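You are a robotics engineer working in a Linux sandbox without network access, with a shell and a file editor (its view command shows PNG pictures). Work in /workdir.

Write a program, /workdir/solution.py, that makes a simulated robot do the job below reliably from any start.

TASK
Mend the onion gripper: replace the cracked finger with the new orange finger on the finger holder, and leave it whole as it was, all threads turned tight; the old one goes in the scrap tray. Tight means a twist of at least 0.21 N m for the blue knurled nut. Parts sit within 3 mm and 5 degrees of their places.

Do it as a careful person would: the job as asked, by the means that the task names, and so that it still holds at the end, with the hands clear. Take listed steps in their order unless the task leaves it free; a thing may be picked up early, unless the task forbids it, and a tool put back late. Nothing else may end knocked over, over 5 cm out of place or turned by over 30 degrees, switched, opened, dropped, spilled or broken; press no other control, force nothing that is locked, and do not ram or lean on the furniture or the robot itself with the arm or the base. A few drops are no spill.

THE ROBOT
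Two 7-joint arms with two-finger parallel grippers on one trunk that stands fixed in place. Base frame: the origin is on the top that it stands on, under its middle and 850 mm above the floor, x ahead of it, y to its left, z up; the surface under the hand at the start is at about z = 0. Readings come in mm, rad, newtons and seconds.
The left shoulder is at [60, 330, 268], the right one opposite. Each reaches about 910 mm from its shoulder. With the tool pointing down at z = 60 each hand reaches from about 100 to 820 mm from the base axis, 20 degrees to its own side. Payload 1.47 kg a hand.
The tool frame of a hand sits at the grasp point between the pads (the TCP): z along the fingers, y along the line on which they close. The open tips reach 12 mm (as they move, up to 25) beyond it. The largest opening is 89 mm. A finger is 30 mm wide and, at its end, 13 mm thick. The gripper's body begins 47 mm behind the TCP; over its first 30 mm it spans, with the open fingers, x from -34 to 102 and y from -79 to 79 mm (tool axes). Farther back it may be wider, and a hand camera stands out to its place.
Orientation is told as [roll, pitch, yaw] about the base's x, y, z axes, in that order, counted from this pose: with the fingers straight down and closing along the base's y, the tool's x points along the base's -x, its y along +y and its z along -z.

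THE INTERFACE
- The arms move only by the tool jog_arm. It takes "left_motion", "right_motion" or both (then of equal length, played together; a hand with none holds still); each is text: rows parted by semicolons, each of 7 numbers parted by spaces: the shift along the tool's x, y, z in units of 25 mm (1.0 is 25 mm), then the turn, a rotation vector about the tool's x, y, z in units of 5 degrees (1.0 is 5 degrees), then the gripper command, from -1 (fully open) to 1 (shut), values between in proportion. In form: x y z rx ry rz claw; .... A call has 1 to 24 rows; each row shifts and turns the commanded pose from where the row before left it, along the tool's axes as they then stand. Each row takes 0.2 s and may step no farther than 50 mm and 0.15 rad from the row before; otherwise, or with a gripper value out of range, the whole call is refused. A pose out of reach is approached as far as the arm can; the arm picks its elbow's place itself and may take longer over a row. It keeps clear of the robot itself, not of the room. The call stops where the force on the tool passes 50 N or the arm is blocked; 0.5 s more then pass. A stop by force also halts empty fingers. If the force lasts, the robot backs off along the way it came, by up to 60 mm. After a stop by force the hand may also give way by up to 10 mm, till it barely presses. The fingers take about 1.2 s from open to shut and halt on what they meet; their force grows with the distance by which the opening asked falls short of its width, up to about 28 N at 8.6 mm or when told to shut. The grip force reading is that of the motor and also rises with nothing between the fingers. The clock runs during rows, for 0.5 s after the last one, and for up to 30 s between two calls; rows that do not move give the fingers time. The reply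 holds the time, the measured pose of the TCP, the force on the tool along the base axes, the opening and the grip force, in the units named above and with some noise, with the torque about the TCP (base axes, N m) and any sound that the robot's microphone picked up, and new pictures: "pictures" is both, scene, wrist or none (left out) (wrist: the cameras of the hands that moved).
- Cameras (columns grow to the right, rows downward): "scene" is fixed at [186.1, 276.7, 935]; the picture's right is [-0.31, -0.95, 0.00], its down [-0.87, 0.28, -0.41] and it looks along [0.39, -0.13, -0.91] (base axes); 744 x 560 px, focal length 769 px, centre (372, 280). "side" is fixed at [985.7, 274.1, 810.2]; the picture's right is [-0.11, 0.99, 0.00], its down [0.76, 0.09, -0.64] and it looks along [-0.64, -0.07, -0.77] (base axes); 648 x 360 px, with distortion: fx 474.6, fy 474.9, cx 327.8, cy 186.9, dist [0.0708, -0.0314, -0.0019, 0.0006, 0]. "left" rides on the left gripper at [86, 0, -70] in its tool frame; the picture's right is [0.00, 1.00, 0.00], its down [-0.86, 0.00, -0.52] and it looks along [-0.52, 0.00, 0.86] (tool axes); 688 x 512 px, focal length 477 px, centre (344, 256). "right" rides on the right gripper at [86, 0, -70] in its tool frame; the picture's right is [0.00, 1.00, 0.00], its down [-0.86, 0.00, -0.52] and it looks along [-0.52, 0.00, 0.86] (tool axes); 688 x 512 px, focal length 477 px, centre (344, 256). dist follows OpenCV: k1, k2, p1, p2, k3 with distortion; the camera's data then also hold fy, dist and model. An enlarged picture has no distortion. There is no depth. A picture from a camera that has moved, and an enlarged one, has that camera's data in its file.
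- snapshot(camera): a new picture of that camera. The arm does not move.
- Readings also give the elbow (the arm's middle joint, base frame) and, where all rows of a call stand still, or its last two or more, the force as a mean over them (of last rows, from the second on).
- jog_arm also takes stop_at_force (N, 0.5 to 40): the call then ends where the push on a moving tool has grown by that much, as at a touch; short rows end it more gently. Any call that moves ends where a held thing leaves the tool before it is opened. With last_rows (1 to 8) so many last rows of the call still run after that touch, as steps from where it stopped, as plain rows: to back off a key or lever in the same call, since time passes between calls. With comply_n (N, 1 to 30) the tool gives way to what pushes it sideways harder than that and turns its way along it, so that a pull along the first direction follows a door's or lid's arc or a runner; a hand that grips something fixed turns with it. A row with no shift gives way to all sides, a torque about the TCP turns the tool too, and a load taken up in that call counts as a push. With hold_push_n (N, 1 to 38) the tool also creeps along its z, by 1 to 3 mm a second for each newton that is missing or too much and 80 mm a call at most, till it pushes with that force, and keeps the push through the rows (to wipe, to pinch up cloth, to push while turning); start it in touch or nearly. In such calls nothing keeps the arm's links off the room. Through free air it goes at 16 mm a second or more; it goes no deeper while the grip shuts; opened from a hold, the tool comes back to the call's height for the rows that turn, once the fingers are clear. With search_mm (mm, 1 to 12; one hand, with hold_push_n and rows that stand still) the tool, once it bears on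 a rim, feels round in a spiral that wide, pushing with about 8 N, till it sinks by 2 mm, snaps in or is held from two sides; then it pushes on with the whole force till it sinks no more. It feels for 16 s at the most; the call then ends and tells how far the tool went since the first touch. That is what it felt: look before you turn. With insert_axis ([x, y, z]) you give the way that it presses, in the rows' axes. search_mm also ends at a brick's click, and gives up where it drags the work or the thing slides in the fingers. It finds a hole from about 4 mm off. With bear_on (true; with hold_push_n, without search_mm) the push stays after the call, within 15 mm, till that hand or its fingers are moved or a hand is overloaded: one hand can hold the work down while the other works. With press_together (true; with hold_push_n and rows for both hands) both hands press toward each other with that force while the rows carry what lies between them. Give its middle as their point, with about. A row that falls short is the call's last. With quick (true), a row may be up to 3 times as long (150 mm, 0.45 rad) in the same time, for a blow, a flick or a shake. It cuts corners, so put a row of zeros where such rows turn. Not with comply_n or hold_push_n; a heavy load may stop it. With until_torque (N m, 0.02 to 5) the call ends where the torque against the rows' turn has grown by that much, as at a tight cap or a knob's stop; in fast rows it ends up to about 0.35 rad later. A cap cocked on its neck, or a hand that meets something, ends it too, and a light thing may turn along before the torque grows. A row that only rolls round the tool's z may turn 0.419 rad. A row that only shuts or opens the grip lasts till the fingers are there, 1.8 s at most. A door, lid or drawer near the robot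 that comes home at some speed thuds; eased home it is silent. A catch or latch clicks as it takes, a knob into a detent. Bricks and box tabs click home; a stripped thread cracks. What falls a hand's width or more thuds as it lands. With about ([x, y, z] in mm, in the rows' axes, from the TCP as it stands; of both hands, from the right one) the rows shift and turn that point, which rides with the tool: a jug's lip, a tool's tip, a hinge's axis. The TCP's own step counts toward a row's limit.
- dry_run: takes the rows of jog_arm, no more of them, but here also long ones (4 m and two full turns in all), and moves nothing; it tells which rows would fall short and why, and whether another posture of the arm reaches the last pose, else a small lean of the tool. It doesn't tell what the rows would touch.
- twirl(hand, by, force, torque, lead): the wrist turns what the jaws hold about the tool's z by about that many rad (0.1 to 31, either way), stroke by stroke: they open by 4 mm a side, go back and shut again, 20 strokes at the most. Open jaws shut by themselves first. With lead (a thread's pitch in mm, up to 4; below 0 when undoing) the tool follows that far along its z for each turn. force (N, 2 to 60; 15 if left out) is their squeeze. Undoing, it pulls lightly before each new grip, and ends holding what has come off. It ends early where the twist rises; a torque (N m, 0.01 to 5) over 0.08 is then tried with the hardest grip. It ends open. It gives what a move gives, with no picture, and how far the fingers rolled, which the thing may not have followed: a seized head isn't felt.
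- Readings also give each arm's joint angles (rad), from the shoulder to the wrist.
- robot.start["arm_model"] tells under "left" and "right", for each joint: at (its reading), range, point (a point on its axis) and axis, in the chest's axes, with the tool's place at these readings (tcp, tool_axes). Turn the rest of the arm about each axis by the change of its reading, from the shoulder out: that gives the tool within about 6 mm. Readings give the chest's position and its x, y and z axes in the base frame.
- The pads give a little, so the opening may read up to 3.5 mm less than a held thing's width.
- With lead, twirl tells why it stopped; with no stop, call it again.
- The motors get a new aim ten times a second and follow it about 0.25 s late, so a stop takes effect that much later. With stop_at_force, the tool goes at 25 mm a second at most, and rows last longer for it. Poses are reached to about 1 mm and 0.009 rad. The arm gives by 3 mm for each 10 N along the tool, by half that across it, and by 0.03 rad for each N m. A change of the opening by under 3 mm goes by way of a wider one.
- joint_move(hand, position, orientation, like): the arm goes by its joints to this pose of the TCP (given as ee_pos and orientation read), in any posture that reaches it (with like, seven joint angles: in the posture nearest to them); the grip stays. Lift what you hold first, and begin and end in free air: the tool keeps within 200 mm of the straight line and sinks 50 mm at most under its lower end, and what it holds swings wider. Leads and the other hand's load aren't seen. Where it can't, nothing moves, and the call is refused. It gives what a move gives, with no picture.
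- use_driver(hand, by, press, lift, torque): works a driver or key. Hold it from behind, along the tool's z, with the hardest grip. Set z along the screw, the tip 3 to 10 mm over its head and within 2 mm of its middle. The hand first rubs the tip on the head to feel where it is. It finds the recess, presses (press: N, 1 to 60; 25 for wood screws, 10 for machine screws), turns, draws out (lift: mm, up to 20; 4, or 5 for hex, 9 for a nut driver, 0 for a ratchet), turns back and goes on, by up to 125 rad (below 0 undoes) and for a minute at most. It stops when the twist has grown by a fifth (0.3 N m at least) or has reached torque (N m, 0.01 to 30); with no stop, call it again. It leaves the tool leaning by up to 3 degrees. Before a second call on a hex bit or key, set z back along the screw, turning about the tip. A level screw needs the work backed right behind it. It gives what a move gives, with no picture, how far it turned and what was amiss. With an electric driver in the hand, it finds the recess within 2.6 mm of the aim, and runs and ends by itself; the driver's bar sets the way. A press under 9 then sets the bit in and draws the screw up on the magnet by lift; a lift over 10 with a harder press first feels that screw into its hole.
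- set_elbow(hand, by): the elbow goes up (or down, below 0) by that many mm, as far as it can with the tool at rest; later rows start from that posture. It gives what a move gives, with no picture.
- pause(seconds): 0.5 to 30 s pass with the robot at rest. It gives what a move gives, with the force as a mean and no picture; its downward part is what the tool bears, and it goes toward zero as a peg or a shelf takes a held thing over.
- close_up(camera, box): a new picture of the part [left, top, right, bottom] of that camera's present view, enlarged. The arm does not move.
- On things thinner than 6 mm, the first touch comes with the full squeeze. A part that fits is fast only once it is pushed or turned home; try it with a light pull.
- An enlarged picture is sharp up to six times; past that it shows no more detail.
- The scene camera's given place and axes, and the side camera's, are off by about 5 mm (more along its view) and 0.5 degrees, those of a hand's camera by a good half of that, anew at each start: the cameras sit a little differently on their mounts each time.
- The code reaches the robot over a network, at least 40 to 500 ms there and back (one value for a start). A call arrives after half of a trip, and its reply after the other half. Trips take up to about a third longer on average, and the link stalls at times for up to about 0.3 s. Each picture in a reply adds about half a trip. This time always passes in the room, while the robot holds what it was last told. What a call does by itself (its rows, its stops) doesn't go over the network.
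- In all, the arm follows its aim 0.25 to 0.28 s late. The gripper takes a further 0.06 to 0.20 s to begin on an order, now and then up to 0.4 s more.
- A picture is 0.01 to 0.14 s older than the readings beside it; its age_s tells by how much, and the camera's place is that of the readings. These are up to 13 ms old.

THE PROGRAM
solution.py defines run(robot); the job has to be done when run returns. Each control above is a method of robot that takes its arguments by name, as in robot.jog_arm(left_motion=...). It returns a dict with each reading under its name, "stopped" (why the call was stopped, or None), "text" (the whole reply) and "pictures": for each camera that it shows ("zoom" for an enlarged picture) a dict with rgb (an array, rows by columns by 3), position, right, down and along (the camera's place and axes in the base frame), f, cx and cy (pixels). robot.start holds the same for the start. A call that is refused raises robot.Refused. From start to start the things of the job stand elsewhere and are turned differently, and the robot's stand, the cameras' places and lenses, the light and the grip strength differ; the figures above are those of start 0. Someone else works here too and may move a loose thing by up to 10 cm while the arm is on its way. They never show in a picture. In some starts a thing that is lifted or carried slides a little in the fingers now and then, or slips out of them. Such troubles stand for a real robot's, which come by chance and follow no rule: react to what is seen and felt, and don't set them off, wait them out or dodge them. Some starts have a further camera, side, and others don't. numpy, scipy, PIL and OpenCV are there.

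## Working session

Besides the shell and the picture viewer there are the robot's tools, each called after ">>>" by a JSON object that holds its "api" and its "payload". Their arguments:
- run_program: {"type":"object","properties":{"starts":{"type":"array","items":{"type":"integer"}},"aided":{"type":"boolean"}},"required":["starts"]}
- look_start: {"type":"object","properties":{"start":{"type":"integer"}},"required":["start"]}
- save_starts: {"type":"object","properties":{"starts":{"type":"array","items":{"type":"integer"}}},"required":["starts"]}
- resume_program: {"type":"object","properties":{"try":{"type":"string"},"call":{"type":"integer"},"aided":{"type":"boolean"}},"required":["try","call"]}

Start 0 reads:
t: 0.0
left_ee_pos: [315.7, 430.9, 386.3]
left_orientation: [0.0, 0.0, 0.0]
left_force: [1.1, -0.4, 0.5]
left_ft_torque: [0.01, 0.0, -0.01]
left_width: 88.6
left_gripper_force: 0.0
left_joint angles: [-0.752, -0.684, 0.23, 2.155, 0.145, 1.656, 2.58]
left_elbow: [-36.9, 221.4, 527.7]
right_ee_pos: [462.9, 3.9, 361.3]
right_orientation: [0.0, 0.0, 0.0]
right_force: [-0.3, -0.1, -0.8]
right_ft_torque: [0.03, -0.01, 0.02]
right_width: 88.9
right_gripper_force: 0.0
right_joint angles: [0.518, 0.173, 0.199, 1.45, -0.035, 1.52, -2.426]
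right_elbow: [144.0, -271.2, 548.5]
chest position: [-0.1, 0.1, 268.1]
chest axes: [[1.0, 0.0, 0.0], [0.0, 1.0, 0.0], [0.0, 0.0, 1.0]]
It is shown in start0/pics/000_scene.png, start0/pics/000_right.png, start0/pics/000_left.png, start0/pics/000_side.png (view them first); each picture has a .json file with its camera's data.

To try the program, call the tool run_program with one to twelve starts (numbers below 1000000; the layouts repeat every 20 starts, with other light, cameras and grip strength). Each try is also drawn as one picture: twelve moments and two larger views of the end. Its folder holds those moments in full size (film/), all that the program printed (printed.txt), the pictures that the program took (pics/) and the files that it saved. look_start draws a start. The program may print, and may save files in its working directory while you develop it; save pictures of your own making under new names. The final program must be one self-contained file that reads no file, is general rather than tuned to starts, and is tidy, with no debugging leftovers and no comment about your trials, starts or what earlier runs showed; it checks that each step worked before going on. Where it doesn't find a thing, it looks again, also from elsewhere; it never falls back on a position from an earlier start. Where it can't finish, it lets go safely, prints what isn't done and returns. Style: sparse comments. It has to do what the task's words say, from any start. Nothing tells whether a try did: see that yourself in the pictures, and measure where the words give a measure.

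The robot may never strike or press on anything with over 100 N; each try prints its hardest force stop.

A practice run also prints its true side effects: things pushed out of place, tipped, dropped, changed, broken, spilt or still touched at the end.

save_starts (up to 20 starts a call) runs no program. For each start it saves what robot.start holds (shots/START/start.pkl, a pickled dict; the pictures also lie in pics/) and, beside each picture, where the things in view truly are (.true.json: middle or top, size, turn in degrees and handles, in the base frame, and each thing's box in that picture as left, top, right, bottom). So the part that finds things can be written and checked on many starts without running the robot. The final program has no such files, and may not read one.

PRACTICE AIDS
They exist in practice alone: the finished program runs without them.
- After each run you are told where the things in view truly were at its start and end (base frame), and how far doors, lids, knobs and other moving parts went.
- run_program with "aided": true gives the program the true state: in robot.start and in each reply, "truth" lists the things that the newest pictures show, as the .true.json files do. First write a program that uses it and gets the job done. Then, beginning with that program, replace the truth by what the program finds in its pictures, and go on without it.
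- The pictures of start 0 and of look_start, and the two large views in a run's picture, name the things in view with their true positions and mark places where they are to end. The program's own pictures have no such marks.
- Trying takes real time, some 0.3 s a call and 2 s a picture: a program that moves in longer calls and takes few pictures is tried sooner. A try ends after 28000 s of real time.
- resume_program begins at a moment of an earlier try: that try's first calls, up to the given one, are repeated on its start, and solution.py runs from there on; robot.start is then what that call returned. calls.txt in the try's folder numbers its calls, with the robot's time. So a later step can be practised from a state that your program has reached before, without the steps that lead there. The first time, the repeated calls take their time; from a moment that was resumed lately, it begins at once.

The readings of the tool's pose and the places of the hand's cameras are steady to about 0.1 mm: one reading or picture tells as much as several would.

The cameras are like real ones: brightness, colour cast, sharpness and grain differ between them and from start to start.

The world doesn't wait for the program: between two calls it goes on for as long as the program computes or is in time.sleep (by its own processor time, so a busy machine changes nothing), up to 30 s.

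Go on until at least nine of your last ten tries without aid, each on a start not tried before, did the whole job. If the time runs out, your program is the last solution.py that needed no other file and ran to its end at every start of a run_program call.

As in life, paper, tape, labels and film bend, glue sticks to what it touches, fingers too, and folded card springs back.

```bash
cd /workdir; ls -laR . | head -50; cat start0/pics/*.json; nproc; free -g
```

```text
.:
total 16
drwxr-xr-x  4 agent agent 4096 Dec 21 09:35 .
drwxr-xr-x 22 root  root  4096 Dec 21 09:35 ..
drwxr-xr-x  2 agent agent 4096 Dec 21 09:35 pics
drwxr-xr-x  3 agent agent 4096 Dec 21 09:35 start0

./pics:
total 8
drwxr-xr-x 2 agent agent 4096 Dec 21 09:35 .
drwxr-xr-x 4 agent agent 4096 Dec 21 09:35 ..

./start0:
total 12
drwxr-xr-x 3 agent agent 4096 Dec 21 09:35 .
drwxr-xr-x 4 agent agent 4096 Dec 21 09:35 ..
drwxr-xr-x 2 agent agent 4096 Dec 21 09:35 pics

./start0/pics:
total 1840
drwxr-xr-x 2 agent agent   4096 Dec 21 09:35 .
drwxr-xr-x 3 agent agent   4096 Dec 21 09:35 ..
-rw-r--r-- 1 agent agent    187 Jan  1  1970 000_left.json
-rw-r--r-- 1 agent agent 484705 Jan  1  1970 000_left.png
-rw-r--r-- 1 agent agent    191 Jan  1  1970 000_right.json
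-rw-r--r-- 1 agent agent 405144 Jan  1  1970 000_right.png
-rw-r--r-- 1 agent agent    194 Jan  1  1970 000_scene.json
-rw-r--r-- 1 agent agent 620994 Jan  1  1970 000_scene.png
-rw-r--r-- 1 agent agent    274 Jan  1  1970 000_side.json
-rw-r--r-- 1 agent agent 340899 Jan  1  1970 000_side.png
{"position": [229.2, 431.0, 455.8], "right": [0.0002, 1.0, 0.0], "down": [0.8555, -0.0002, 0.5179], "along": [0.5179, -0.0, -0.8555], "f": 476.6, "cx": 344.0, "cy": 256.0, "age_s": 0.085}{"position": [376.2, 4.0, 431.1], "right": [0.0004, 1.0, 0.0001], "down": [0.8552, -0.0004, 0.5182], "along": [0.5182, -0.0002, -0.8552], "f": 476.6, "cx": 344.0, "cy": 256.0, "age_s": 0.074}{"position": [186.1, 276.7, 935.0], "right": [-0.311, -0.9504, 0.0], "down": [-0.8664, 0.2835, -0.4112], "along": [0.3908, -0.1279, -0.9116], "f": 769.3, "cx": 372.0, "cy": 280.0, "age_s": 0.07}{"position": [985.7, 274.1, 810.2], "right": [-0.1147, 0.9934, 0.0], "down": [0.7604, 0.0878, -0.6435], "along": [-0.6393, -0.0738, -0.7654], "f": 474.6, "cx": 327.8, "cy": 186.9, "fy": 474.9, "dist": [0.0708, -0.0314, -0.0019, 0.0006, 0], "model": "radial", "age_s": 0.071}2
               total        used        free      shared  buff/cache   available
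Mem:               3           0           3           0           0           3
Swap:              0           0           0
```

View /workdir/start0/pics/000_scene.png

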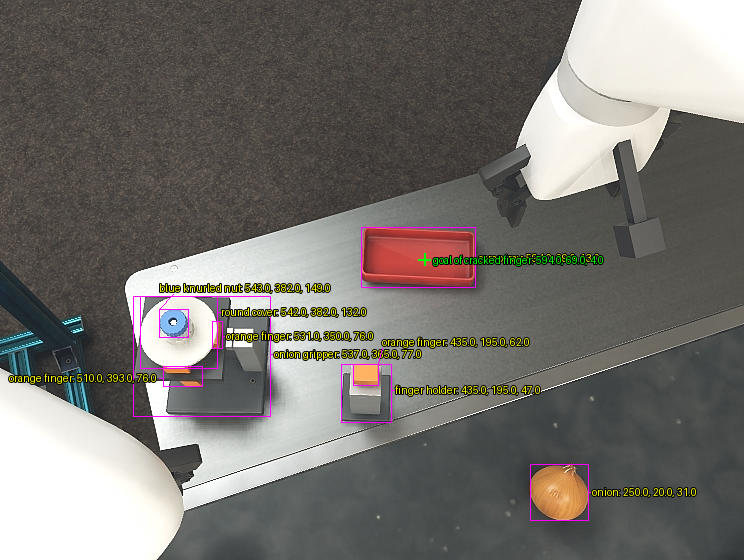

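View /workdir/start0/pics/000_right.png

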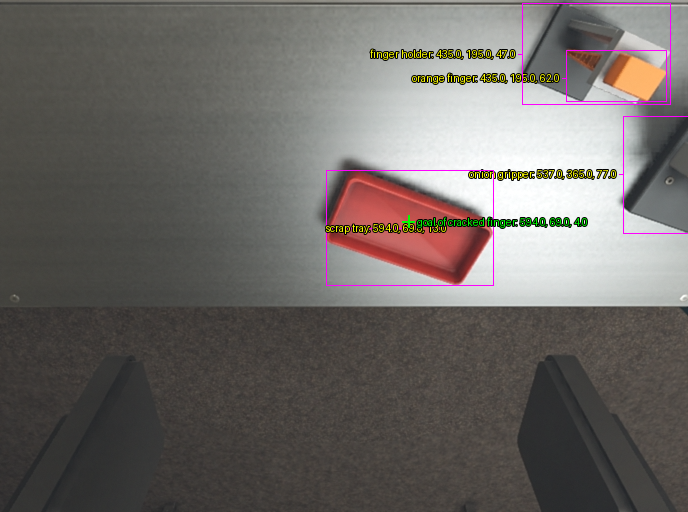

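View /workdir/start0/pics/000_left.png

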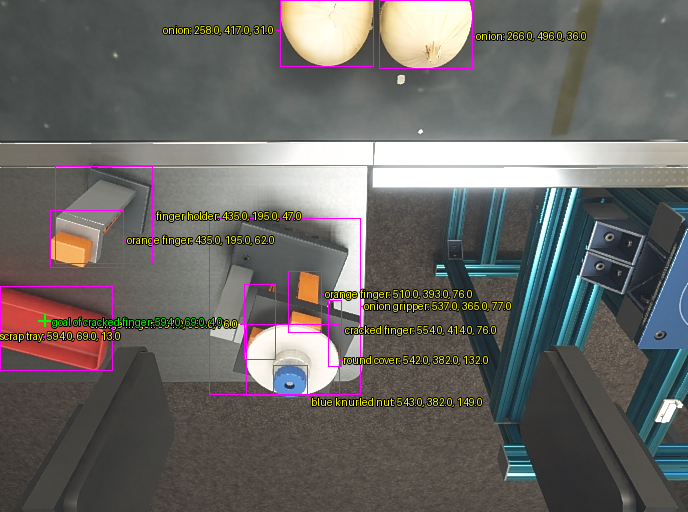

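View /workdir/start0/pics/000_side.png

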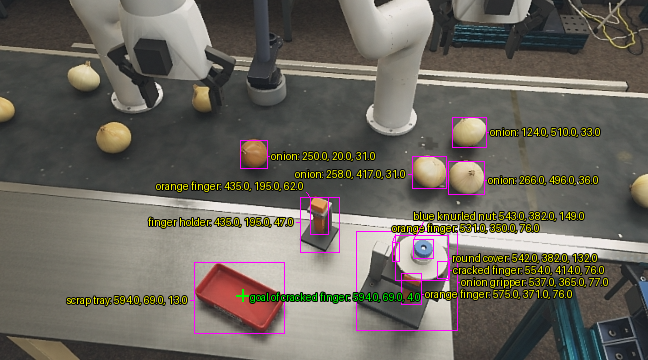

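>>> {"api": "save_starts", "payload": {"starts": [0,1,2,3,4,5,6,7,8,9,10,11,12,13,14,15,16,17,18,19]}}

```text
shots/0: start.pkl, pics/000_scene.true.json, pics/000_right.true.json, pics/000_left.true.json, pics/000_side.true.json
shots/1: start.pkl, pics/000_scene.true.json, pics/000_right.true.json, pics/000_left.true.json, pics/000_side.true.json
shots/2: start.pkl, pics/000_scene.true.json, pics/000_right.true.json, pics/000_left.true.json, pics/000_side.true.json
shots/3: start.pkl, pics/000_scene.true.json, pics/000_right.true.json, pics/000_left.true.json, pics/000_side.true.json
shots/4: start.pkl, pics/000_scene.true.json, pics/000_right.true.json, pics/000_left.true.json, pics/000_side.true.json
shots/5: start.pkl, pics/000_scene.true.json, pics/000_right.true.json, pics/000_left.true.json, pics/000_side.true.json
shots/6: start.pkl, pics/000_scene.true.json, pics/000_right.true.json, pics/000_left.true.json, pics/000_side.true.json
shots/7: start.pkl, pics/000_scene.true.json, pics/000_right.true.json, pics/000_left.true.json, pics/000_side.true.json
shots/8: start.pkl, pics/000_scene.true.json, pics/000_right.true.json, pics/000_left.true.json, pics/000_side.true.json
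shots/9: start.pkl, pics/000_scene.true.json, pics/000_right.true.json, pics/000_left.true.json, pics/000_side.true.json
shots/10: start.pkl, pics/000_scene.true.json, pics/000_right.true.json, pics/000_left.true.json, pics/000_side.true.json
shots/11: start.pkl, pics/000_scene.true.json, pics/000_right.true.json, pics/000_left.true.json, pics/000_side.true.json
shots/12: start.pkl, pics/000_scene.true.json, pics/000_right.true.json, pics/000_left.true.json, pics/000_side.true.json
shots/13: start.pkl, pics/000_scene.true.json, pics/000_right.true.json, pics/000_left.true.json, pics/000_side.true.json
shots/14: start.pkl, pics/000_scene.true.json, pics/000_right.true.json, pics/000_left.true.json, pics/000_side.true.json
shots/15: start.pkl, pics/000_scene.true.json, pics/000_right.true.json, pics/000_left.true.json, pics/000_side.true.json
shots/16: start.pkl, pics/000_scene.true.json, pics/000_right.true.json, pics/000_left.true.json, pics/000_side.true.json
shots/17: start.pkl, pics/000_scene.true.json, pics/000_right.true.json, pics/000_left.true.json, pics/000_side.true.json
shots/18: start.pkl, pics/000_scene.true.json, pics/000_right.true.json, pics/000_left.true.json, pics/000_side.true.json
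shots/19: start.pkl, pics/000_scene.true.json, pics/000_right.true.json, pics/000_left.true.json, pics/000_side.true.json
```

```bash
cd /workdir; ls shots/0 shots/0/pics; cat shots/0/pics/000_side.true.json; echo; python3 -c "
import pickle
d=pickle.load(open('shots/0/start.pkl','rb'))
for k,v in d.items():
    if k=='pictures':
        for c,p in v.items(): print(c,{a:(b if a!='rgb' else b.shape) for a,b in p.items()})
    else: print(k,':',v)
"; python3 -V; python3 -c "import cv2,scipy,numpy;print(cv2.__version__,scipy.__version__,numpy.__version__)"; pip list 2>/dev/null
```

```text
shots/0:
pics
start.pkl

shots/0/pics:
000_left.json
000_left.png
000_left.true.json
000_right.json
000_right.png
000_right.true.json
000_scene.json
000_scene.png
000_scene.true.json
000_side.json
000_side.png
000_side.true.json
{"time_s": 0.0, "things": [{"name": "onion gripper", "centre": [537.0, 365.0, 77.0], "size": [130.0, 135.0, 153.0], "yaw": 161.0, "tilt": 0, "foot_top_z": [0.0, 153.0], "box": [356, 231, 457, 330]}, {"name": "orange finger", "centre": [531.0, 350.0, 76.0], "size": [28.0, 20.0, 96.0], "yaw": 161.0, "tilt": 0, "foot_top_z": [28.0, 124.0], "box": [392, 242, 399, 261]}, {"name": "orange finger", "centre": [575.0, 371.0, 76.0], "size": [28.0, 20.0, 96.0], "yaw": -109.0, "tilt": 0, "foot_top_z": [28.0, 124.0], "box": [401, 273, 421, 304]}, {"name": "orange finger", "centre": [510.0, 393.0, 76.0], "size": [28.0, 20.0, 96.0], "yaw": -109.0, "tilt": 0, "foot_top_z": [28.0, 124.0]}, {"name": "orange finger", "centre": [435.0, 195.0, 62.0], "size": [28.0, 20.0, 96.0], "yaw": 70.0, "tilt": 0, "foot_top_z": [14.0, 110.0], "box": [310, 197, 328, 234]}, {"name": "round cover", "centre": [542.0, 382.0, 132.0], "size": [86.0, 86.0, 17.0], "yaw": 161.0, "tilt": 0, "foot_top_z": [124.0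, 141.0], "box": [395, 235, 448, 280]}, {"name": "blue knurled nut", "centre": [543.0, 382.0, 149.0], "size": [30.0, 30.0, 16.0], "yaw": 161.0, "tilt": 0, "foot_top_z": [141.0, 157.0], "box": [413, 239, 433, 258]}, {"name": "cracked finger", "centre": [554.0, 414.0, 76.0], "size": [28.0, 20.0, 96.0], "yaw": 161.0, "tilt": 0, "foot_top_z": [28.0, 124.0], "box": [437, 261, 449, 278]}, {"name": "grip scrap", "top": [594.0, 69.0, 4.0], "size": [144.0, 66.0], "yaw": 69.0}, {"name": "onion", "centre": [258.0, 417.0, 31.0], "size": [78.0, 73.0, 62.0], "yaw": 0.0, "tilt": 0, "foot_top_z": [0.0, 62.0], "box": [412, 156, 446, 188]}, {"name": "onion", "centre": [266.0, 496.0, 36.0], "size": [71.0, 73.0, 72.0], "yaw": 0.0, "tilt": 0, "foot_top_z": [0.0, 72.0], "box": [448, 161, 484, 194]}, {"name": "scrap tray", "centre": [594.0, 69.0, 13.0], "size": [150.0, 72.0, 26.0], "yaw": 69.0, "tilt": 0, "foot_top_z": [0.0, 26.0], "box": [194, 262, 284, 333]}, {"name": "finger holder", "centre": [435.0, 195.0, 47.0], "size": [60.0, 60.0, 94.0], "yaw": 70.0, "tilt": 0, "foot_top_z": [0.0, 94.0], "box": [300, 197, 339, 252]}, {"name": "onion", "centre": [250.0, 20.0, 31.0], "size": [64.0, 66.0, 61.0], "yaw": 0.0, "tilt": 0, "foot_top_z": [0.0, 61.0], "box": [240, 140, 267, 168]}, {"name": "onion", "centre": [124.0, 510.0, 33.0], "size": [75.0, 72.0, 67.0], "yaw": 0.0, "tilt": 0, "foot_top_z": [0.0, 67.0], "box": [452, 117, 486, 147]}]}
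stopped : None
text : t: 0.0
left_ee_pos: [315.7, 430.9, 386.3]
left_orientation: [0.0, 0.0, 0.0]
left_force: [1.1, -0.4, 0.5]
left_ft_torque: [0.01, 0.0, -0.01]
left_width: 88.6
left_gripper_force: 0.0
left_joint angles: [-0.752, -0.684, 0.23, 2.155, 0.145, 1.656, 2.58]
left_elbow: [-36.9, 221.4, 527.7]
right_ee_pos: [462.9, 3.9, 361.3]
right_orientation: [0.0, 0.0, 0.0]
right_force: [-0.3, -0.1, -0.8]
right_ft_torque: [0.03, -0.01, 0.02]
right_width: 88.9
right_gripper_force: 0.0
right_joint angles: [0.518, 0.173, 0.199, 1.45, -0.035, 1.52, -2.426]
right_elbow: [144.0, -271.2, 548.5]
chest position: [-0.1, 0.1, 268.1]
chest axes: [[1.0, 0.0, 0.0], [0.0, 1.0, 0.0], [0.0, 0.0, 1.0]]
t : 0.0
left_ee_pos : [315.7, 430.9, 386.3]
left_orientation : [0.0, 0.0, 0.0]
left_force : [1.1, -0.4, 0.5]
left_ft_torque : [0.01, 0.0, -0.01]
left_width : 88.6
left_gripper_force : 0.0
left_joint angles : [-0.752, -0.684, 0.23, 2.155, 0.145, 1.656, 2.58]
left_elbow : [-36.9, 221.4, 527.7]
right_ee_pos : [462.9, 3.9, 361.3]
right_orientation : [0.0, 0.0, 0.0]
right_force : [-0.3, -0.1, -0.8]
right_ft_torque : [0.03, -0.01, 0.02]
right_width : 88.9
right_gripper_force : 0.0
right_joint angles : [0.518, 0.173, 0.199, 1.45, -0.035, 1.52, -2.426]
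right_elbow : [144.0, -271.2, 548.5]
chest position : [-0.1, 0.1, 268.1]
chest axes : [[1.0, 0.0, 0.0], [0.0, 1.0, 0.0], [0.0, 0.0, 1.0]]
scene {'position': array([186.1, 276.7, 935. ]), 'right': array([-0.311 , -0.9504,  0.    ]), 'down': array([-0.8664,  0.2835, -0.4112]), 'along': array([ 0.3908, -0.1279, -0.9116]), 'f': 769.3, 'cx': 372.0, 'cy': 280.0, 'age_s': 0.07, 'rgb': (560, 744, 3)}
right {'position': array([376.2,   4. , 431.1]), 'right': array([4.e-04, 1.e+00, 1.e-04]), 'down': array([ 8.552e-01, -4.000e-04,  5.182e-01]), 'along': array([ 5.182e-01, -2.000e-04, -8.552e-01]), 'f': 476.6, 'cx': 344.0, 'cy': 256.0, 'age_s': 0.074, 'rgb': (512, 688, 3)}
left {'position': array([229.2, 431. , 455.8]), 'right': array([2.e-04, 1.e+00, 0.e+00]), 'down': array([ 8.555e-01, -2.000e-04,  5.179e-01]), 'along': array([ 0.5179, -0.    , -0.8555]), 'f': 476.6, 'cx': 344.0, 'cy': 256.0, 'age_s': 0.085, 'rgb': (512, 688, 3)}
side {'position': array([985.7, 274.1, 810.2]), 'right': array([-0.1147,  0.9934,  0.    ]), 'down': array([ 0.7604,  0.0878, -0.6435]), 'along': array([-0.6393, -0.0738, -0.7654]), 'f': 474.6, 'cx': 327.8, 'cy': 186.9, 'fy': 474.9, 'dist': array([ 0.0708, -0.0314, -0.0019,  0.0006,  0.    ]), 'model': 'radial', 'age_s': 0.071, 'rgb': (360, 648, 3)}
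arm_model : {'left': {'at': [-0.75311, -0.68434, 0.22986, 2.15583, 0.14521, 1.65632, 2.58047], 'range': [[-3.05433, 3.05433], [-2.02458, 2.05949], [-3.05433, 3.05433], [-0.05236, 3.15905], [-3.05433, 3.05433], [-1.65806, 3.10669], [-3.05433, 3.05433]], 'point': [[60.0, 330.0, 0.0], [60.0, 330.0, 0.0], [-75.2, 203.3, 227.1], [-38.1, 221.7, 259.4], [251.3, 390.3, 365.0], [251.3, 390.3, 365.0], [315.6, 430.8, 268.0]], 'axis': [[0.0, 0.0, -1.0], [-0.6839, 0.7296, 0.0], [0.4613, 0.4323, -0.7748], [-0.5371, 0.8312, 0.1441], [-0.8435, -0.5303, -0.0854], [-0.5322, 0.8466, -0.0001], [-0.0001, 0.0001, 1.0]], 'slides': [False, False, False, False, False, False, False], 'tcp': [315.6, 430.8, 118.2], 'tool_axes': [[-1.0, 0.0, -0.0001], [-0.0001, 1.0, -0.0001], [0.0001, -0.0001, -1.0]]}, 'right': {'at': [0.51836, 0.17296, 0.19897, 1.45124, -0.03421, 1.52071, -2.42548], 'range': [[-3.05433, 3.05433], [-2.02458, 2.05949], [-3.05433, 3.05433], [-0.05236, 3.15905], [-3.05433, 3.05433], [-1.65806, 3.10669], [-3.05433, 3.05433]], 'point': [[60.0, -330.0, 0.0], [60.0, -330.0, 0.0], [103.8, -305.0, 288.7], [142.7, -270.9, 279.8], [405.4, -45.7, 340.0], [405.4, -45.7, 340.0], [462.8, 4.1, 243.0]], 'axis': [[0.0, 0.0, 1.0], [-0.4955, 0.8686, 0.0], [0.1496, 0.0853, 0.9851], [-0.6548, 0.755, 0.034], [0.7534, 0.6557, -0.05], [-0.6565, 0.7543, -0.0002], [0.0002, -0.0001, -1.0]], 'slides': [False, False, False, False, False, False, False], 'tcp': [462.8, 4.1, 93.2], 'tool_axes': [[-1.0, 0.0, -0.0002], [0.0, 1.0, -0.0001], [0.0002, -0.0001, -1.0]]}}
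Python 3.13.15
4.12.0 1.16.1 2.3.5
```

```bash
cd /workdir; cat > tools_truth.py <<'E'
import json,glob,pickle,numpy as np
def things(s):
    out={}
    for f in glob.glob(f'shots/{s}/pics/*.true.json'):
        for t in json.load(open(f))['things']:
            c=t.get('centre',t.get('top'))
            out[(t['name'],tuple(c))]=t
    return list(out.values())
if __name__=='__main__':
  for s in range(20):
    d=pickle.load(open(f'shots/{s}/start.pkl','rb'))
    print('---',s,list(d['pictures']),d['left_ee_pos'],d['right_ee_pos'],d['chest position'],d['pictures']['scene']['position'])
    for t in sorted(things(s),key=lambda t:t['name']):
        if t['name'] in('onion','grip scrap'):continue
        print('   ',t['name'],t.get('centre',t.get('top')),t['size'],t['yaw'])
E
python3 tools_truth.py
```

```text
--- 0 ['scene', 'right', 'left', 'side'] [315.7, 430.9, 386.3] [462.9, 3.9, 361.3] [-0.1, 0.1, 268.1] [186.1 276.7 935. ]
    blue knurled nut [543.0, 382.0, 149.0] [30.0, 30.0, 16.0] 161.0
    cracked finger [554.0, 414.0, 76.0] [28.0, 20.0, 96.0] 161.0
    finger holder [435.0, 195.0, 47.0] [60.0, 60.0, 94.0] 70.0
    onion gripper [537.0, 365.0, 77.0] [130.0, 135.0, 153.0] 161.0
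    orange finger [531.0, 350.0, 76.0] [28.0, 20.0, 96.0] 161.0
    orange finger [575.0, 371.0, 76.0] [28.0, 20.0, 96.0] -109.0
    orange finger [510.0, 393.0, 76.0] [28.0, 20.0, 96.0] -109.0
    orange finger [435.0, 195.0, 62.0] [28.0, 20.0, 96.0] 70.0
    round cover [542.0, 382.0, 132.0] [86.0, 86.0, 17.0] 161.0
    scrap tray [594.0, 69.0, 13.0] [150.0, 72.0, 26.0] 69.0
--- 1 ['scene', 'right', 'left', 'side'] [333.3, 491.2, 387.8] [461.8, 26.5, 333.3] [-0.2, 0.1, 267.9] [135.  246.6 919.8]
    blue knurled nut [459.0, 315.0, 149.0] [30.0, 30.0, 16.0] 171.0
    cracked finger [464.0, 348.0, 76.0] [28.0, 20.0, 96.0] 171.0
    finger holder [475.0, 81.0, 47.0] [60.0, 60.0, 94.0] 59.0
    onion gripper [456.0, 298.0, 77.0] [130.0, 135.0, 153.0] 171.0
    orange finger [454.0, 281.0, 76.0] [28.0, 20.0, 96.0] 171.0
    orange finger [493.0, 310.0, 76.0] [28.0, 20.0, 96.0] -99.0
    orange finger [425.0, 320.0, 76.0] [28.0, 20.0, 96.0] -99.0
    orange finger [475.0, 81.0, 62.0] [28.0, 20.0, 96.0] 59.0
    round cover [459.0, 315.0, 132.0] [86.0, 86.0, 17.0] 172.0
    scrap tray [589.0, 128.0, 13.0] [150.0, 72.0, 26.0] 89.0
--- 2 ['scene', 'right', 'left', 'side'] [344.7, 531.0, 369.4] [318.6, 34.4, 408.5] [0.1, 0.1, 268.1] [1572.5  177.3  481.4]
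    blue knurled nut [479.0, 379.0, 149.0] [30.0, 30.0, 16.0] -177.0
    cracked finger [477.0, 412.0, 76.0] [28.0, 20.0, 96.0] -177.0
    onion gripper [480.0, 361.0, 77.0] [130.0, 135.0, 153.0] -177.0
    orange finger [481.0, 345.0, 76.0] [28.0, 20.0, 96.0] -177.0
    orange finger [513.0, 381.0, 76.0] [28.0, 20.0, 96.0] -87.0
    orange finger [445.0, 377.0, 76.0] [28.0, 20.0, 96.0] -87.0
    orange finger [583.0, 193.0, 62.0] [28.0, 20.0, 96.0] 51.0
    round cover [479.0, 379.0, 132.0] [86.0, 86.0, 17.0] -177.0
--- 3 ['scene', 'right', 'left', 'side'] [413.3, 423.5, 392.8] [390.6, 29.2, 368.0] [0.0, 0.0, 267.9] [750.7 100.1 928.3]
    blue knurled nut [550.0, 376.0, 149.0] [30.0, 30.0, 16.0] -176.0
    cracked finger [547.0, 410.0, 76.0] [28.0, 20.0, 96.0] -176.0
    finger holder [500.0, 155.0, 47.0] [60.0, 60.0, 94.0] 86.0
    onion gripper [551.0, 359.0, 77.0] [130.0, 135.0, 153.0] -176.0
    orange finger [552.0, 343.0, 76.0] [28.0, 20.0, 96.0] -176.0
    orange finger [584.0, 379.0, 76.0] [28.0, 20.0, 96.0] -86.0
    orange finger [516.0, 374.0, 76.0] [28.0, 20.0, 96.0] -86.0
    orange finger [500.0, 155.0, 62.0] [28.0, 20.0, 96.0] 86.0
    round cover [549.0, 376.0, 132.0] [86.0, 86.0, 17.0] -175.0
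    scrap tray [547.0, 18.0, 13.0] [150.0, 72.0, 26.0] 120.0
--- 4 ['scene', 'right', 'left', 'side'] [304.3, 471.9, 390.4] [388.7, 48.4, 317.5] [0.1, -0.1, 268.2] [1065.2  658.   380.5]
    blue knurled nut [500.0, 371.0, 149.0] [30.0, 30.0, 16.0] -172.0
    cracked finger [496.0, 405.0, 76.0] [28.0, 20.0, 96.0] -172.0
    finger holder [472.0, 210.0, 47.0] [60.0, 60.0, 94.0] 79.0
    onion gripper [503.0, 354.0, 77.0] [130.0, 135.0, 153.0] -172.0
    orange finger [505.0, 338.0, 76.0] [28.0, 20.0, 96.0] -172.0
    orange finger [534.0, 376.0, 76.0] [28.0, 20.0, 96.0] -82.0
    orange finger [467.0, 366.0, 76.0] [28.0, 20.0, 96.0] -82.0
    orange finger [472.0, 210.0, 62.0] [28.0, 20.0, 96.0] 79.0
    round cover [500.0, 371.0, 132.0] [86.0, 86.0, 17.0] -172.0
    scrap tray [531.0, 57.0, 13.0] [150.0, 72.0, 26.0] 72.0
--- 5 ['scene', 'right', 'left', 'side'] [410.4, 488.9, 397.0] [390.8, 24.6, 416.6] [0.1, 0.1, 268.1] [-103.6  682.1  394.3]
    blue knurled nut [574.0, 397.0, 149.0] [30.0, 30.0, 16.0] 177.0
    cracked finger [576.0, 431.0, 76.0] [28.0, 20.0, 96.0] 177.0
    finger holder [518.0, 140.0, 47.0] [60.0, 60.0, 94.0] 69.0
    onion gripper [573.0, 380.0, 77.0] [130.0, 135.0, 153.0] 177.0
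    orange finger [572.0, 363.0, 76.0] [28.0, 20.0, 96.0] 177.0
    orange finger [608.0, 395.0, 76.0] [28.0, 20.0, 96.0] -93.0
    orange finger [540.0, 399.0, 76.0] [28.0, 20.0, 96.0] -93.0
    orange finger [518.0, 140.0, 62.0] [28.0, 20.0, 96.0] 69.0
    round cover [574.0, 397.0, 132.0] [86.0, 86.0, 17.0] 177.0
--- 6 ['scene', 'right', 'left', 'side'] [379.8, 497.7, 330.9] [388.6, 47.7, 323.0] [0.2, 0.0, 268.0] [ 287.4 1289.5  482. ]
    blue knurled nut [478.0, 367.0, 149.0] [30.0, 30.0, 16.0] 170.0
    cracked finger [484.0, 400.0, 76.0] [28.0, 20.0, 96.0] 170.0
    finger holder [503.0, 141.0, 47.0] [60.0, 60.0, 94.0] 103.0
    onion gripper [475.0, 350.0, 77.0] [130.0, 135.0, 153.0] 170.0
    orange finger [472.0, 333.0, 76.0] [28.0, 20.0, 96.0] 170.0
    orange finger [512.0, 361.0, 76.0] [28.0, 20.0, 96.0] -100.0
    orange finger [445.0, 372.0, 76.0] [28.0, 20.0, 96.0] -100.0
    orange finger [503.0, 141.0, 62.0] [28.0, 20.0, 96.0] 103.0
    round cover [478.0, 367.0, 132.0] [86.0, 86.0, 17.0] 170.0
    scrap tray [597.0, -16.0, 13.0] [150.0, 72.0, 26.0] 72.0
--- 7 ['scene', 'right', 'left', 'side'] [336.7, 510.1, 359.4] [318.1, 36.9, 419.3] [0.0, 0.1, 267.8] [1931.9 -293.2  452.8]
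    blue knurled nut [519.0, 381.0, 149.0] [30.0, 30.0, 16.0] 164.0
    cracked finger [528.0, 413.0, 76.0] [28.0, 20.0, 96.0] 164.0
    finger holder [511.0, 122.0, 47.0] [60.0, 60.0, 94.0] 130.0
    onion gripper [514.0, 364.0, 77.0] [130.0, 135.0, 153.0] 164.0
    orange finger [510.0, 348.0, 76.0] [28.0, 20.0, 96.0] 164.0
    orange finger [552.0, 371.0, 76.0] [28.0, 20.0, 96.0] -106.0
    orange finger [486.0, 390.0, 76.0] [28.0, 20.0, 96.0] -106.0
    orange finger [511.0, 122.0, 62.0] [28.0, 20.0, 96.0] 130.0
    round cover [519.0, 381.0, 132.0] [86.0, 86.0, 17.0] 164.0
--- 8 ['scene', 'right', 'left', 'side'] [339.4, 365.0, 395.6] [315.1, 58.2, 414.3] [-0.1, -0.0, 267.9] [685.1 199.4 942.7]
    blue knurled nut [563.0, 381.0, 149.0] [30.0, 30.0, 16.0] 162.0
    cracked finger [574.0, 413.0, 76.0] [28.0, 20.0, 96.0] 162.0
    onion gripper [557.0, 364.0, 77.0] [130.0, 135.0, 153.0] 162.0
    orange finger [552.0, 348.0, 76.0] [28.0, 20.0, 96.0] 162.0
    orange finger [595.0, 370.0, 76.0] [28.0, 20.0, 96.0] -108.0
    orange finger [531.0, 392.0, 76.0] [28.0, 20.0, 96.0] -108.0
    orange finger [575.0, 233.0, 62.0] [28.0, 20.0, 96.0] 92.0
    round cover [563.0, 381.0, 132.0] [86.0, 86.0, 17.0] 162.0
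--- 9 ['scene', 'right', 'left', 'side'] [314.6, 410.2, 378.6] [391.3, 16.3, 418.4] [0.1, 0.3, 267.9] [657.5 118.1 964.7]
    blue knurled nut [513.0, 370.0, 149.0] [30.0, 30.0, 16.0] 166.0
    cracked finger [521.0, 403.0, 76.0] [28.0, 20.0, 96.0] 166.0
    finger holder [502.0, 181.0, 47.0] [60.0, 60.0, 94.0] 98.0
    onion gripper [509.0, 353.0, 77.0] [130.0, 135.0, 153.0] 166.0
    orange finger [505.0, 337.0, 76.0] [28.0, 20.0, 96.0] 166.0
    orange finger [546.0, 362.0, 76.0] [28.0, 20.0, 96.0] -104.0
    orange finger [480.0, 378.0, 76.0] [28.0, 20.0, 96.0] -104.0
    orange finger [502.0, 181.0, 62.0] [28.0, 20.0, 96.0] 98.0
    round cover [513.0, 370.0, 132.0] [86.0, 86.0, 17.0] 166.0
--- 10 ['scene', 'right', 'left', 'side'] [385.9, 526.7, 335.5] [318.7, 33.7, 414.7] [-0.0, 0.2, 268.0] [ 446.1  -81.8 1329. ]
    blue knurled nut [596.0, 370.0, 149.0] [30.0, 30.0, 16.0] 175.0
    cracked finger [599.0, 404.0, 76.0] [28.0, 20.0, 96.0] 175.0
    finger holder [465.0, 262.0, 47.0] [60.0, 60.0, 94.0] 100.0
    onion gripper [595.0, 353.0, 77.0] [130.0, 135.0, 153.0] 175.0
    orange finger [593.0, 336.0, 76.0] [28.0, 20.0, 96.0] 175.0
    orange finger [630.0, 367.0, 76.0] [28.0, 20.0, 96.0] -95.0
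    orange finger [562.0, 373.0, 76.0] [28.0, 20.0, 96.0] -95.0
    orange finger [465.0, 262.0, 62.0] [28.0, 20.0, 96.0] 100.0
    round cover [596.0, 371.0, 132.0] [86.0, 86.0, 17.0] 174.0
--- 11 ['scene', 'right', 'left', 'side'] [377.6, 517.7, 349.9] [385.1, 70.5, 351.5] [0.1, -0.0, 268.0] [787.2 715.6 740.2]
    blue knurled nut [513.0, 371.0, 149.0] [30.0, 30.0, 16.0] 178.0
    cracked finger [515.0, 405.0, 76.0] [28.0, 20.0, 96.0] 178.0
    finger holder [488.0, 181.0, 47.0] [60.0, 60.0, 94.0] 123.0
    onion gripper [513.0, 353.0, 77.0] [130.0, 135.0, 153.0] 178.0
    orange finger [512.0, 337.0, 76.0] [28.0, 20.0, 96.0] 178.0
    orange finger [547.0, 370.0, 76.0] [28.0, 20.0, 96.0] -92.0
    orange finger [479.0, 372.0, 76.0] [28.0, 20.0, 96.0] -92.0
    orange finger [488.0, 181.0, 62.0] [28.0, 20.0, 96.0] 123.0
    round cover [513.0, 371.0, 132.0] [86.0, 86.0, 17.0] 178.0
    scrap tray [587.0, 22.0, 13.0] [150.0, 72.0, 26.0] 106.0
--- 12 ['scene', 'right', 'left', 'side'] [343.2, 406.1, 403.2] [390.6, 29.2, 355.9] [0.2, 0.1, 268.0] [869.6 -47.1 816.8]
    blue knurled nut [568.0, 375.0, 149.0] [30.0, 30.0, 16.0] 178.0
    cracked finger [569.0, 408.0, 76.0] [28.0, 20.0, 96.0] 178.0
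    finger holder [499.0, 180.0, 47.0] [60.0, 60.0, 94.0] 92.0
    onion gripper [568.0, 357.0, 77.0] [130.0, 135.0, 153.0] 178.0
    orange finger [567.0, 341.0, 76.0] [28.0, 20.0, 96.0] 178.0
    orange finger [602.0, 374.0, 76.0] [28.0, 20.0, 96.0] -92.0
    orange finger [534.0, 376.0, 76.0] [28.0, 20.0, 96.0] -92.0
    orange finger [499.0, 180.0, 62.0] [28.0, 20.0, 96.0] 92.0
    round cover [568.0, 375.0, 132.0] [86.0, 86.0, 17.0] 177.0
    scrap tray [499.0, 53.0, 13.0] [150.0, 72.0, 26.0] 99.0
--- 13 ['scene', 'right', 'left', 'side'] [400.0, 354.1, 317.2] [460.9, -39.5, 350.1] [-0.0, 0.1, 267.9] [965.3 457.6 697.5]
    blue knurled nut [552.0, 324.0, 149.0] [30.0, 30.0, 16.0] -175.0
    cracked finger [549.0, 357.0, 76.0] [28.0, 20.0, 96.0] -175.0
    finger holder [477.0, 58.0, 47.0] [60.0, 60.0, 94.0] 77.0
    onion gripper [553.0, 306.0, 77.0] [130.0, 135.0, 153.0] -175.0
    orange finger [554.0, 290.0, 76.0] [28.0, 20.0, 96.0] -175.0
    orange finger [585.0, 326.0, 76.0] [28.0, 20.0, 96.0] -85.0
    orange finger [518.0, 321.0, 76.0] [28.0, 20.0, 96.0] -85.0
    orange finger [477.0, 58.0, 62.0] [28.0, 20.0, 96.0] 77.0
    round cover [551.0, 323.0, 132.0] [86.0, 86.0, 17.0] -175.0
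    scrap tray [582.0, -14.0, 13.0] [150.0, 72.0, 26.0] 82.0
--- 14 ['scene', 'right', 'left', 'side'] [68.2, 730.3, 321.0] [315.7, 55.0, 378.6] [-0.1, -0.0, 267.9] [ 140.  1545.3  499.1]
    blue knurled nut [225.0, 526.0, 149.0] [30.0, 30.0, 16.0] -164.0
    cracked finger [215.0, 558.0, 76.0] [28.0, 20.0, 96.0] -164.0
    finger holder [285.0, 275.0, 47.0] [60.0, 60.0, 94.0] 114.0
    onion gripper [229.0, 509.0, 77.0] [130.0, 135.0, 153.0] -164.0
    orange finger [234.0, 493.0, 76.0] [28.0, 20.0, 96.0] -164.0
    orange finger [257.0, 535.0, 76.0] [28.0, 20.0, 96.0] -74.0
    orange finger [192.0, 516.0, 76.0] [28.0, 20.0, 96.0] -74.0
    orange finger [285.0, 275.0, 62.0] [28.0, 20.0, 96.0] 114.0
    round cover [224.0, 526.0, 132.0] [86.0, 86.0, 17.0] -165.0
    scrap tray [383.0, 272.0, 13.0] [150.0, 72.0, 26.0] 86.0
--- 15 ['scene', 'right', 'left', 'side'] [332.2, 482.8, 388.5] [389.0, 45.4, 331.9] [0.1, 0.1, 268.0] [1468.4  644.7  504.5]
    blue knurled nut [558.0, 367.0, 149.0] [30.0, 30.0, 16.0] -178.0
    cracked finger [556.0, 400.0, 76.0] [28.0, 20.0, 96.0] -178.0
    finger holder [436.0, 257.0, 47.0] [60.0, 60.0, 94.0] 88.0
    onion gripper [558.0, 349.0, 77.0] [130.0, 135.0, 153.0] -178.0
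    orange finger [559.0, 333.0, 76.0] [28.0, 20.0, 96.0] -178.0
    orange finger [592.0, 368.0, 76.0] [28.0, 20.0, 96.0] -88.0
    orange finger [524.0, 365.0, 76.0] [28.0, 20.0, 96.0] -88.0
    orange finger [436.0, 257.0, 62.0] [28.0, 20.0, 96.0] 88.0
    round cover [557.0, 367.0, 132.0] [86.0, 86.0, 17.0] -178.0
    scrap tray [512.0, 110.0, 13.0] [150.0, 72.0, 26.0] -6.0
--- 16 ['scene', 'right', 'left', 'side'] [420.3, 511.9, 317.4] [391.4, 7.9, 376.0] [-0.0, 0.2, 268.0] [ 34.3 722.3 644.7]
    blue knurled nut [497.0, 359.0, 149.0] [30.0, 30.0, 16.0] 179.0
    cracked finger [497.0, 393.0, 76.0] [28.0, 20.0, 96.0] 179.0
    finger holder [525.0, 116.0, 47.0] [60.0, 60.0, 94.0] 121.0
    onion gripper [497.0, 342.0, 77.0] [130.0, 135.0, 153.0] 179.0
    orange finger [497.0, 325.0, 76.0] [28.0, 20.0, 96.0] 179.0
    orange finger [531.0, 359.0, 76.0] [28.0, 20.0, 96.0] -90.0
    orange finger [463.0, 359.0, 76.0] [28.0, 20.0, 96.0] -91.0
    orange finger [525.0, 116.0, 62.0] [28.0, 20.0, 96.0] 121.0
    round cover [497.0, 359.0, 132.0] [86.0, 86.0, 17.0] 179.0
--- 17 ['scene', 'right', 'left', 'side'] [405.4, 353.9, 405.0] [391.2, 14.2, 393.5] [-0.2, -0.1, 268.2] [1012.   -20.4  694. ]
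    blue knurled nut [585.0, 317.0, 149.0] [30.0, 30.0, 16.0] 177.0
    cracked finger [587.0, 351.0, 76.0] [28.0, 20.0, 96.0] 177.0
    finger holder [525.0, 102.0, 47.0] [60.0, 60.0, 94.0] 102.0
    onion gripper [584.0, 300.0, 77.0] [130.0, 135.0, 153.0] 177.0
    orange finger [583.0, 283.0, 76.0] [28.0, 20.0, 96.0] 177.0
    orange finger [619.0, 315.0, 76.0] [28.0, 20.0, 96.0] -93.0
    orange finger [551.0, 319.0, 76.0] [28.0, 20.0, 96.0] -93.0
    orange finger [525.0, 102.0, 62.0] [28.0, 20.0, 96.0] 102.0
    round cover [585.0, 317.0, 132.0] [86.0, 86.0, 17.0] 177.0
--- 18 ['scene', 'right', 'left', 'side'] [446.1, 471.1, 323.4] [384.2, 76.2, 368.2] [0.0, 0.1, 267.9] [704.9 191.8 912.9]
    blue knurled nut [446.0, 364.0, 149.0] [30.0, 30.0, 16.0] -173.0
    cracked finger [442.0, 398.0, 76.0] [28.0, 20.0, 96.0] -173.0
    finger holder [479.0, 104.0, 47.0] [60.0, 60.0, 94.0] 100.0
    onion gripper [449.0, 347.0, 77.0] [130.0, 135.0, 153.0] -173.0
    orange finger [451.0, 330.0, 76.0] [28.0, 20.0, 96.0] -173.0
    orange finger [480.0, 368.0, 76.0] [28.0, 20.0, 96.0] -83.0
    orange finger [413.0, 360.0, 76.0] [28.0, 20.0, 96.0] -83.0
    orange finger [479.0, 104.0, 62.0] [28.0, 20.0, 96.0] 100.0
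    round cover [446.0, 364.0, 132.0] [86.0, 86.0, 17.0] -173.0
    scrap tray [574.0, 114.0, 13.0] [150.0, 72.0, 26.0] 85.0
--- 19 ['scene', 'right', 'left', 'side'] [392.9, 488.0, 405.4] [384.1, 75.6, 338.7] [0.0, 0.0, 268.0] [1961.2  289.3  440.1]
    blue knurled nut [418.0, 375.0, 149.0] [30.0, 30.0, 16.0] -169.0
    cracked finger [412.0, 408.0, 76.0] [28.0, 20.0, 96.0] -169.0
    finger holder [449.0, 221.0, 47.0] [60.0, 60.0, 94.0] 104.0
    onion gripper [422.0, 357.0, 77.0] [130.0, 135.0, 153.0] -169.0
    orange finger [425.0, 341.0, 76.0] [28.0, 20.0, 96.0] -169.0
    orange finger [452.0, 381.0, 76.0] [28.0, 20.0, 96.0] -79.0
    orange finger [385.0, 368.0, 76.0] [28.0, 20.0, 96.0] -79.0
    orange finger [449.0, 221.0, 62.0] [28.0, 20.0, 96.0] 104.0
    round cover [418.0, 375.0, 132.0] [86.0, 86.0, 17.0] -170.0
    scrap tray [561.0, 5.0, 13.0] [150.0, 72.0, 26.0] 119.0
```

```bash
cd /workdir; mkdir -p tmp; python3 -c "
import cv2,numpy as np
for g in range(0,20,6):
    ims=[cv2.imread(f'shots/{s}/pics/000_scene.png') for s in range(g,min(20,g+6))]
    ims=[cv2.resize(i,(660,497)) for i in ims]
    while len(ims)<6: ims.append(ims[0]*0)
    cv2.imwrite(f'tmp/sc{g}.png',np.vstack([np.hstack(ims[:3]),np.hstack(ims[3:])]))
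"
```

```text
(no output)
```

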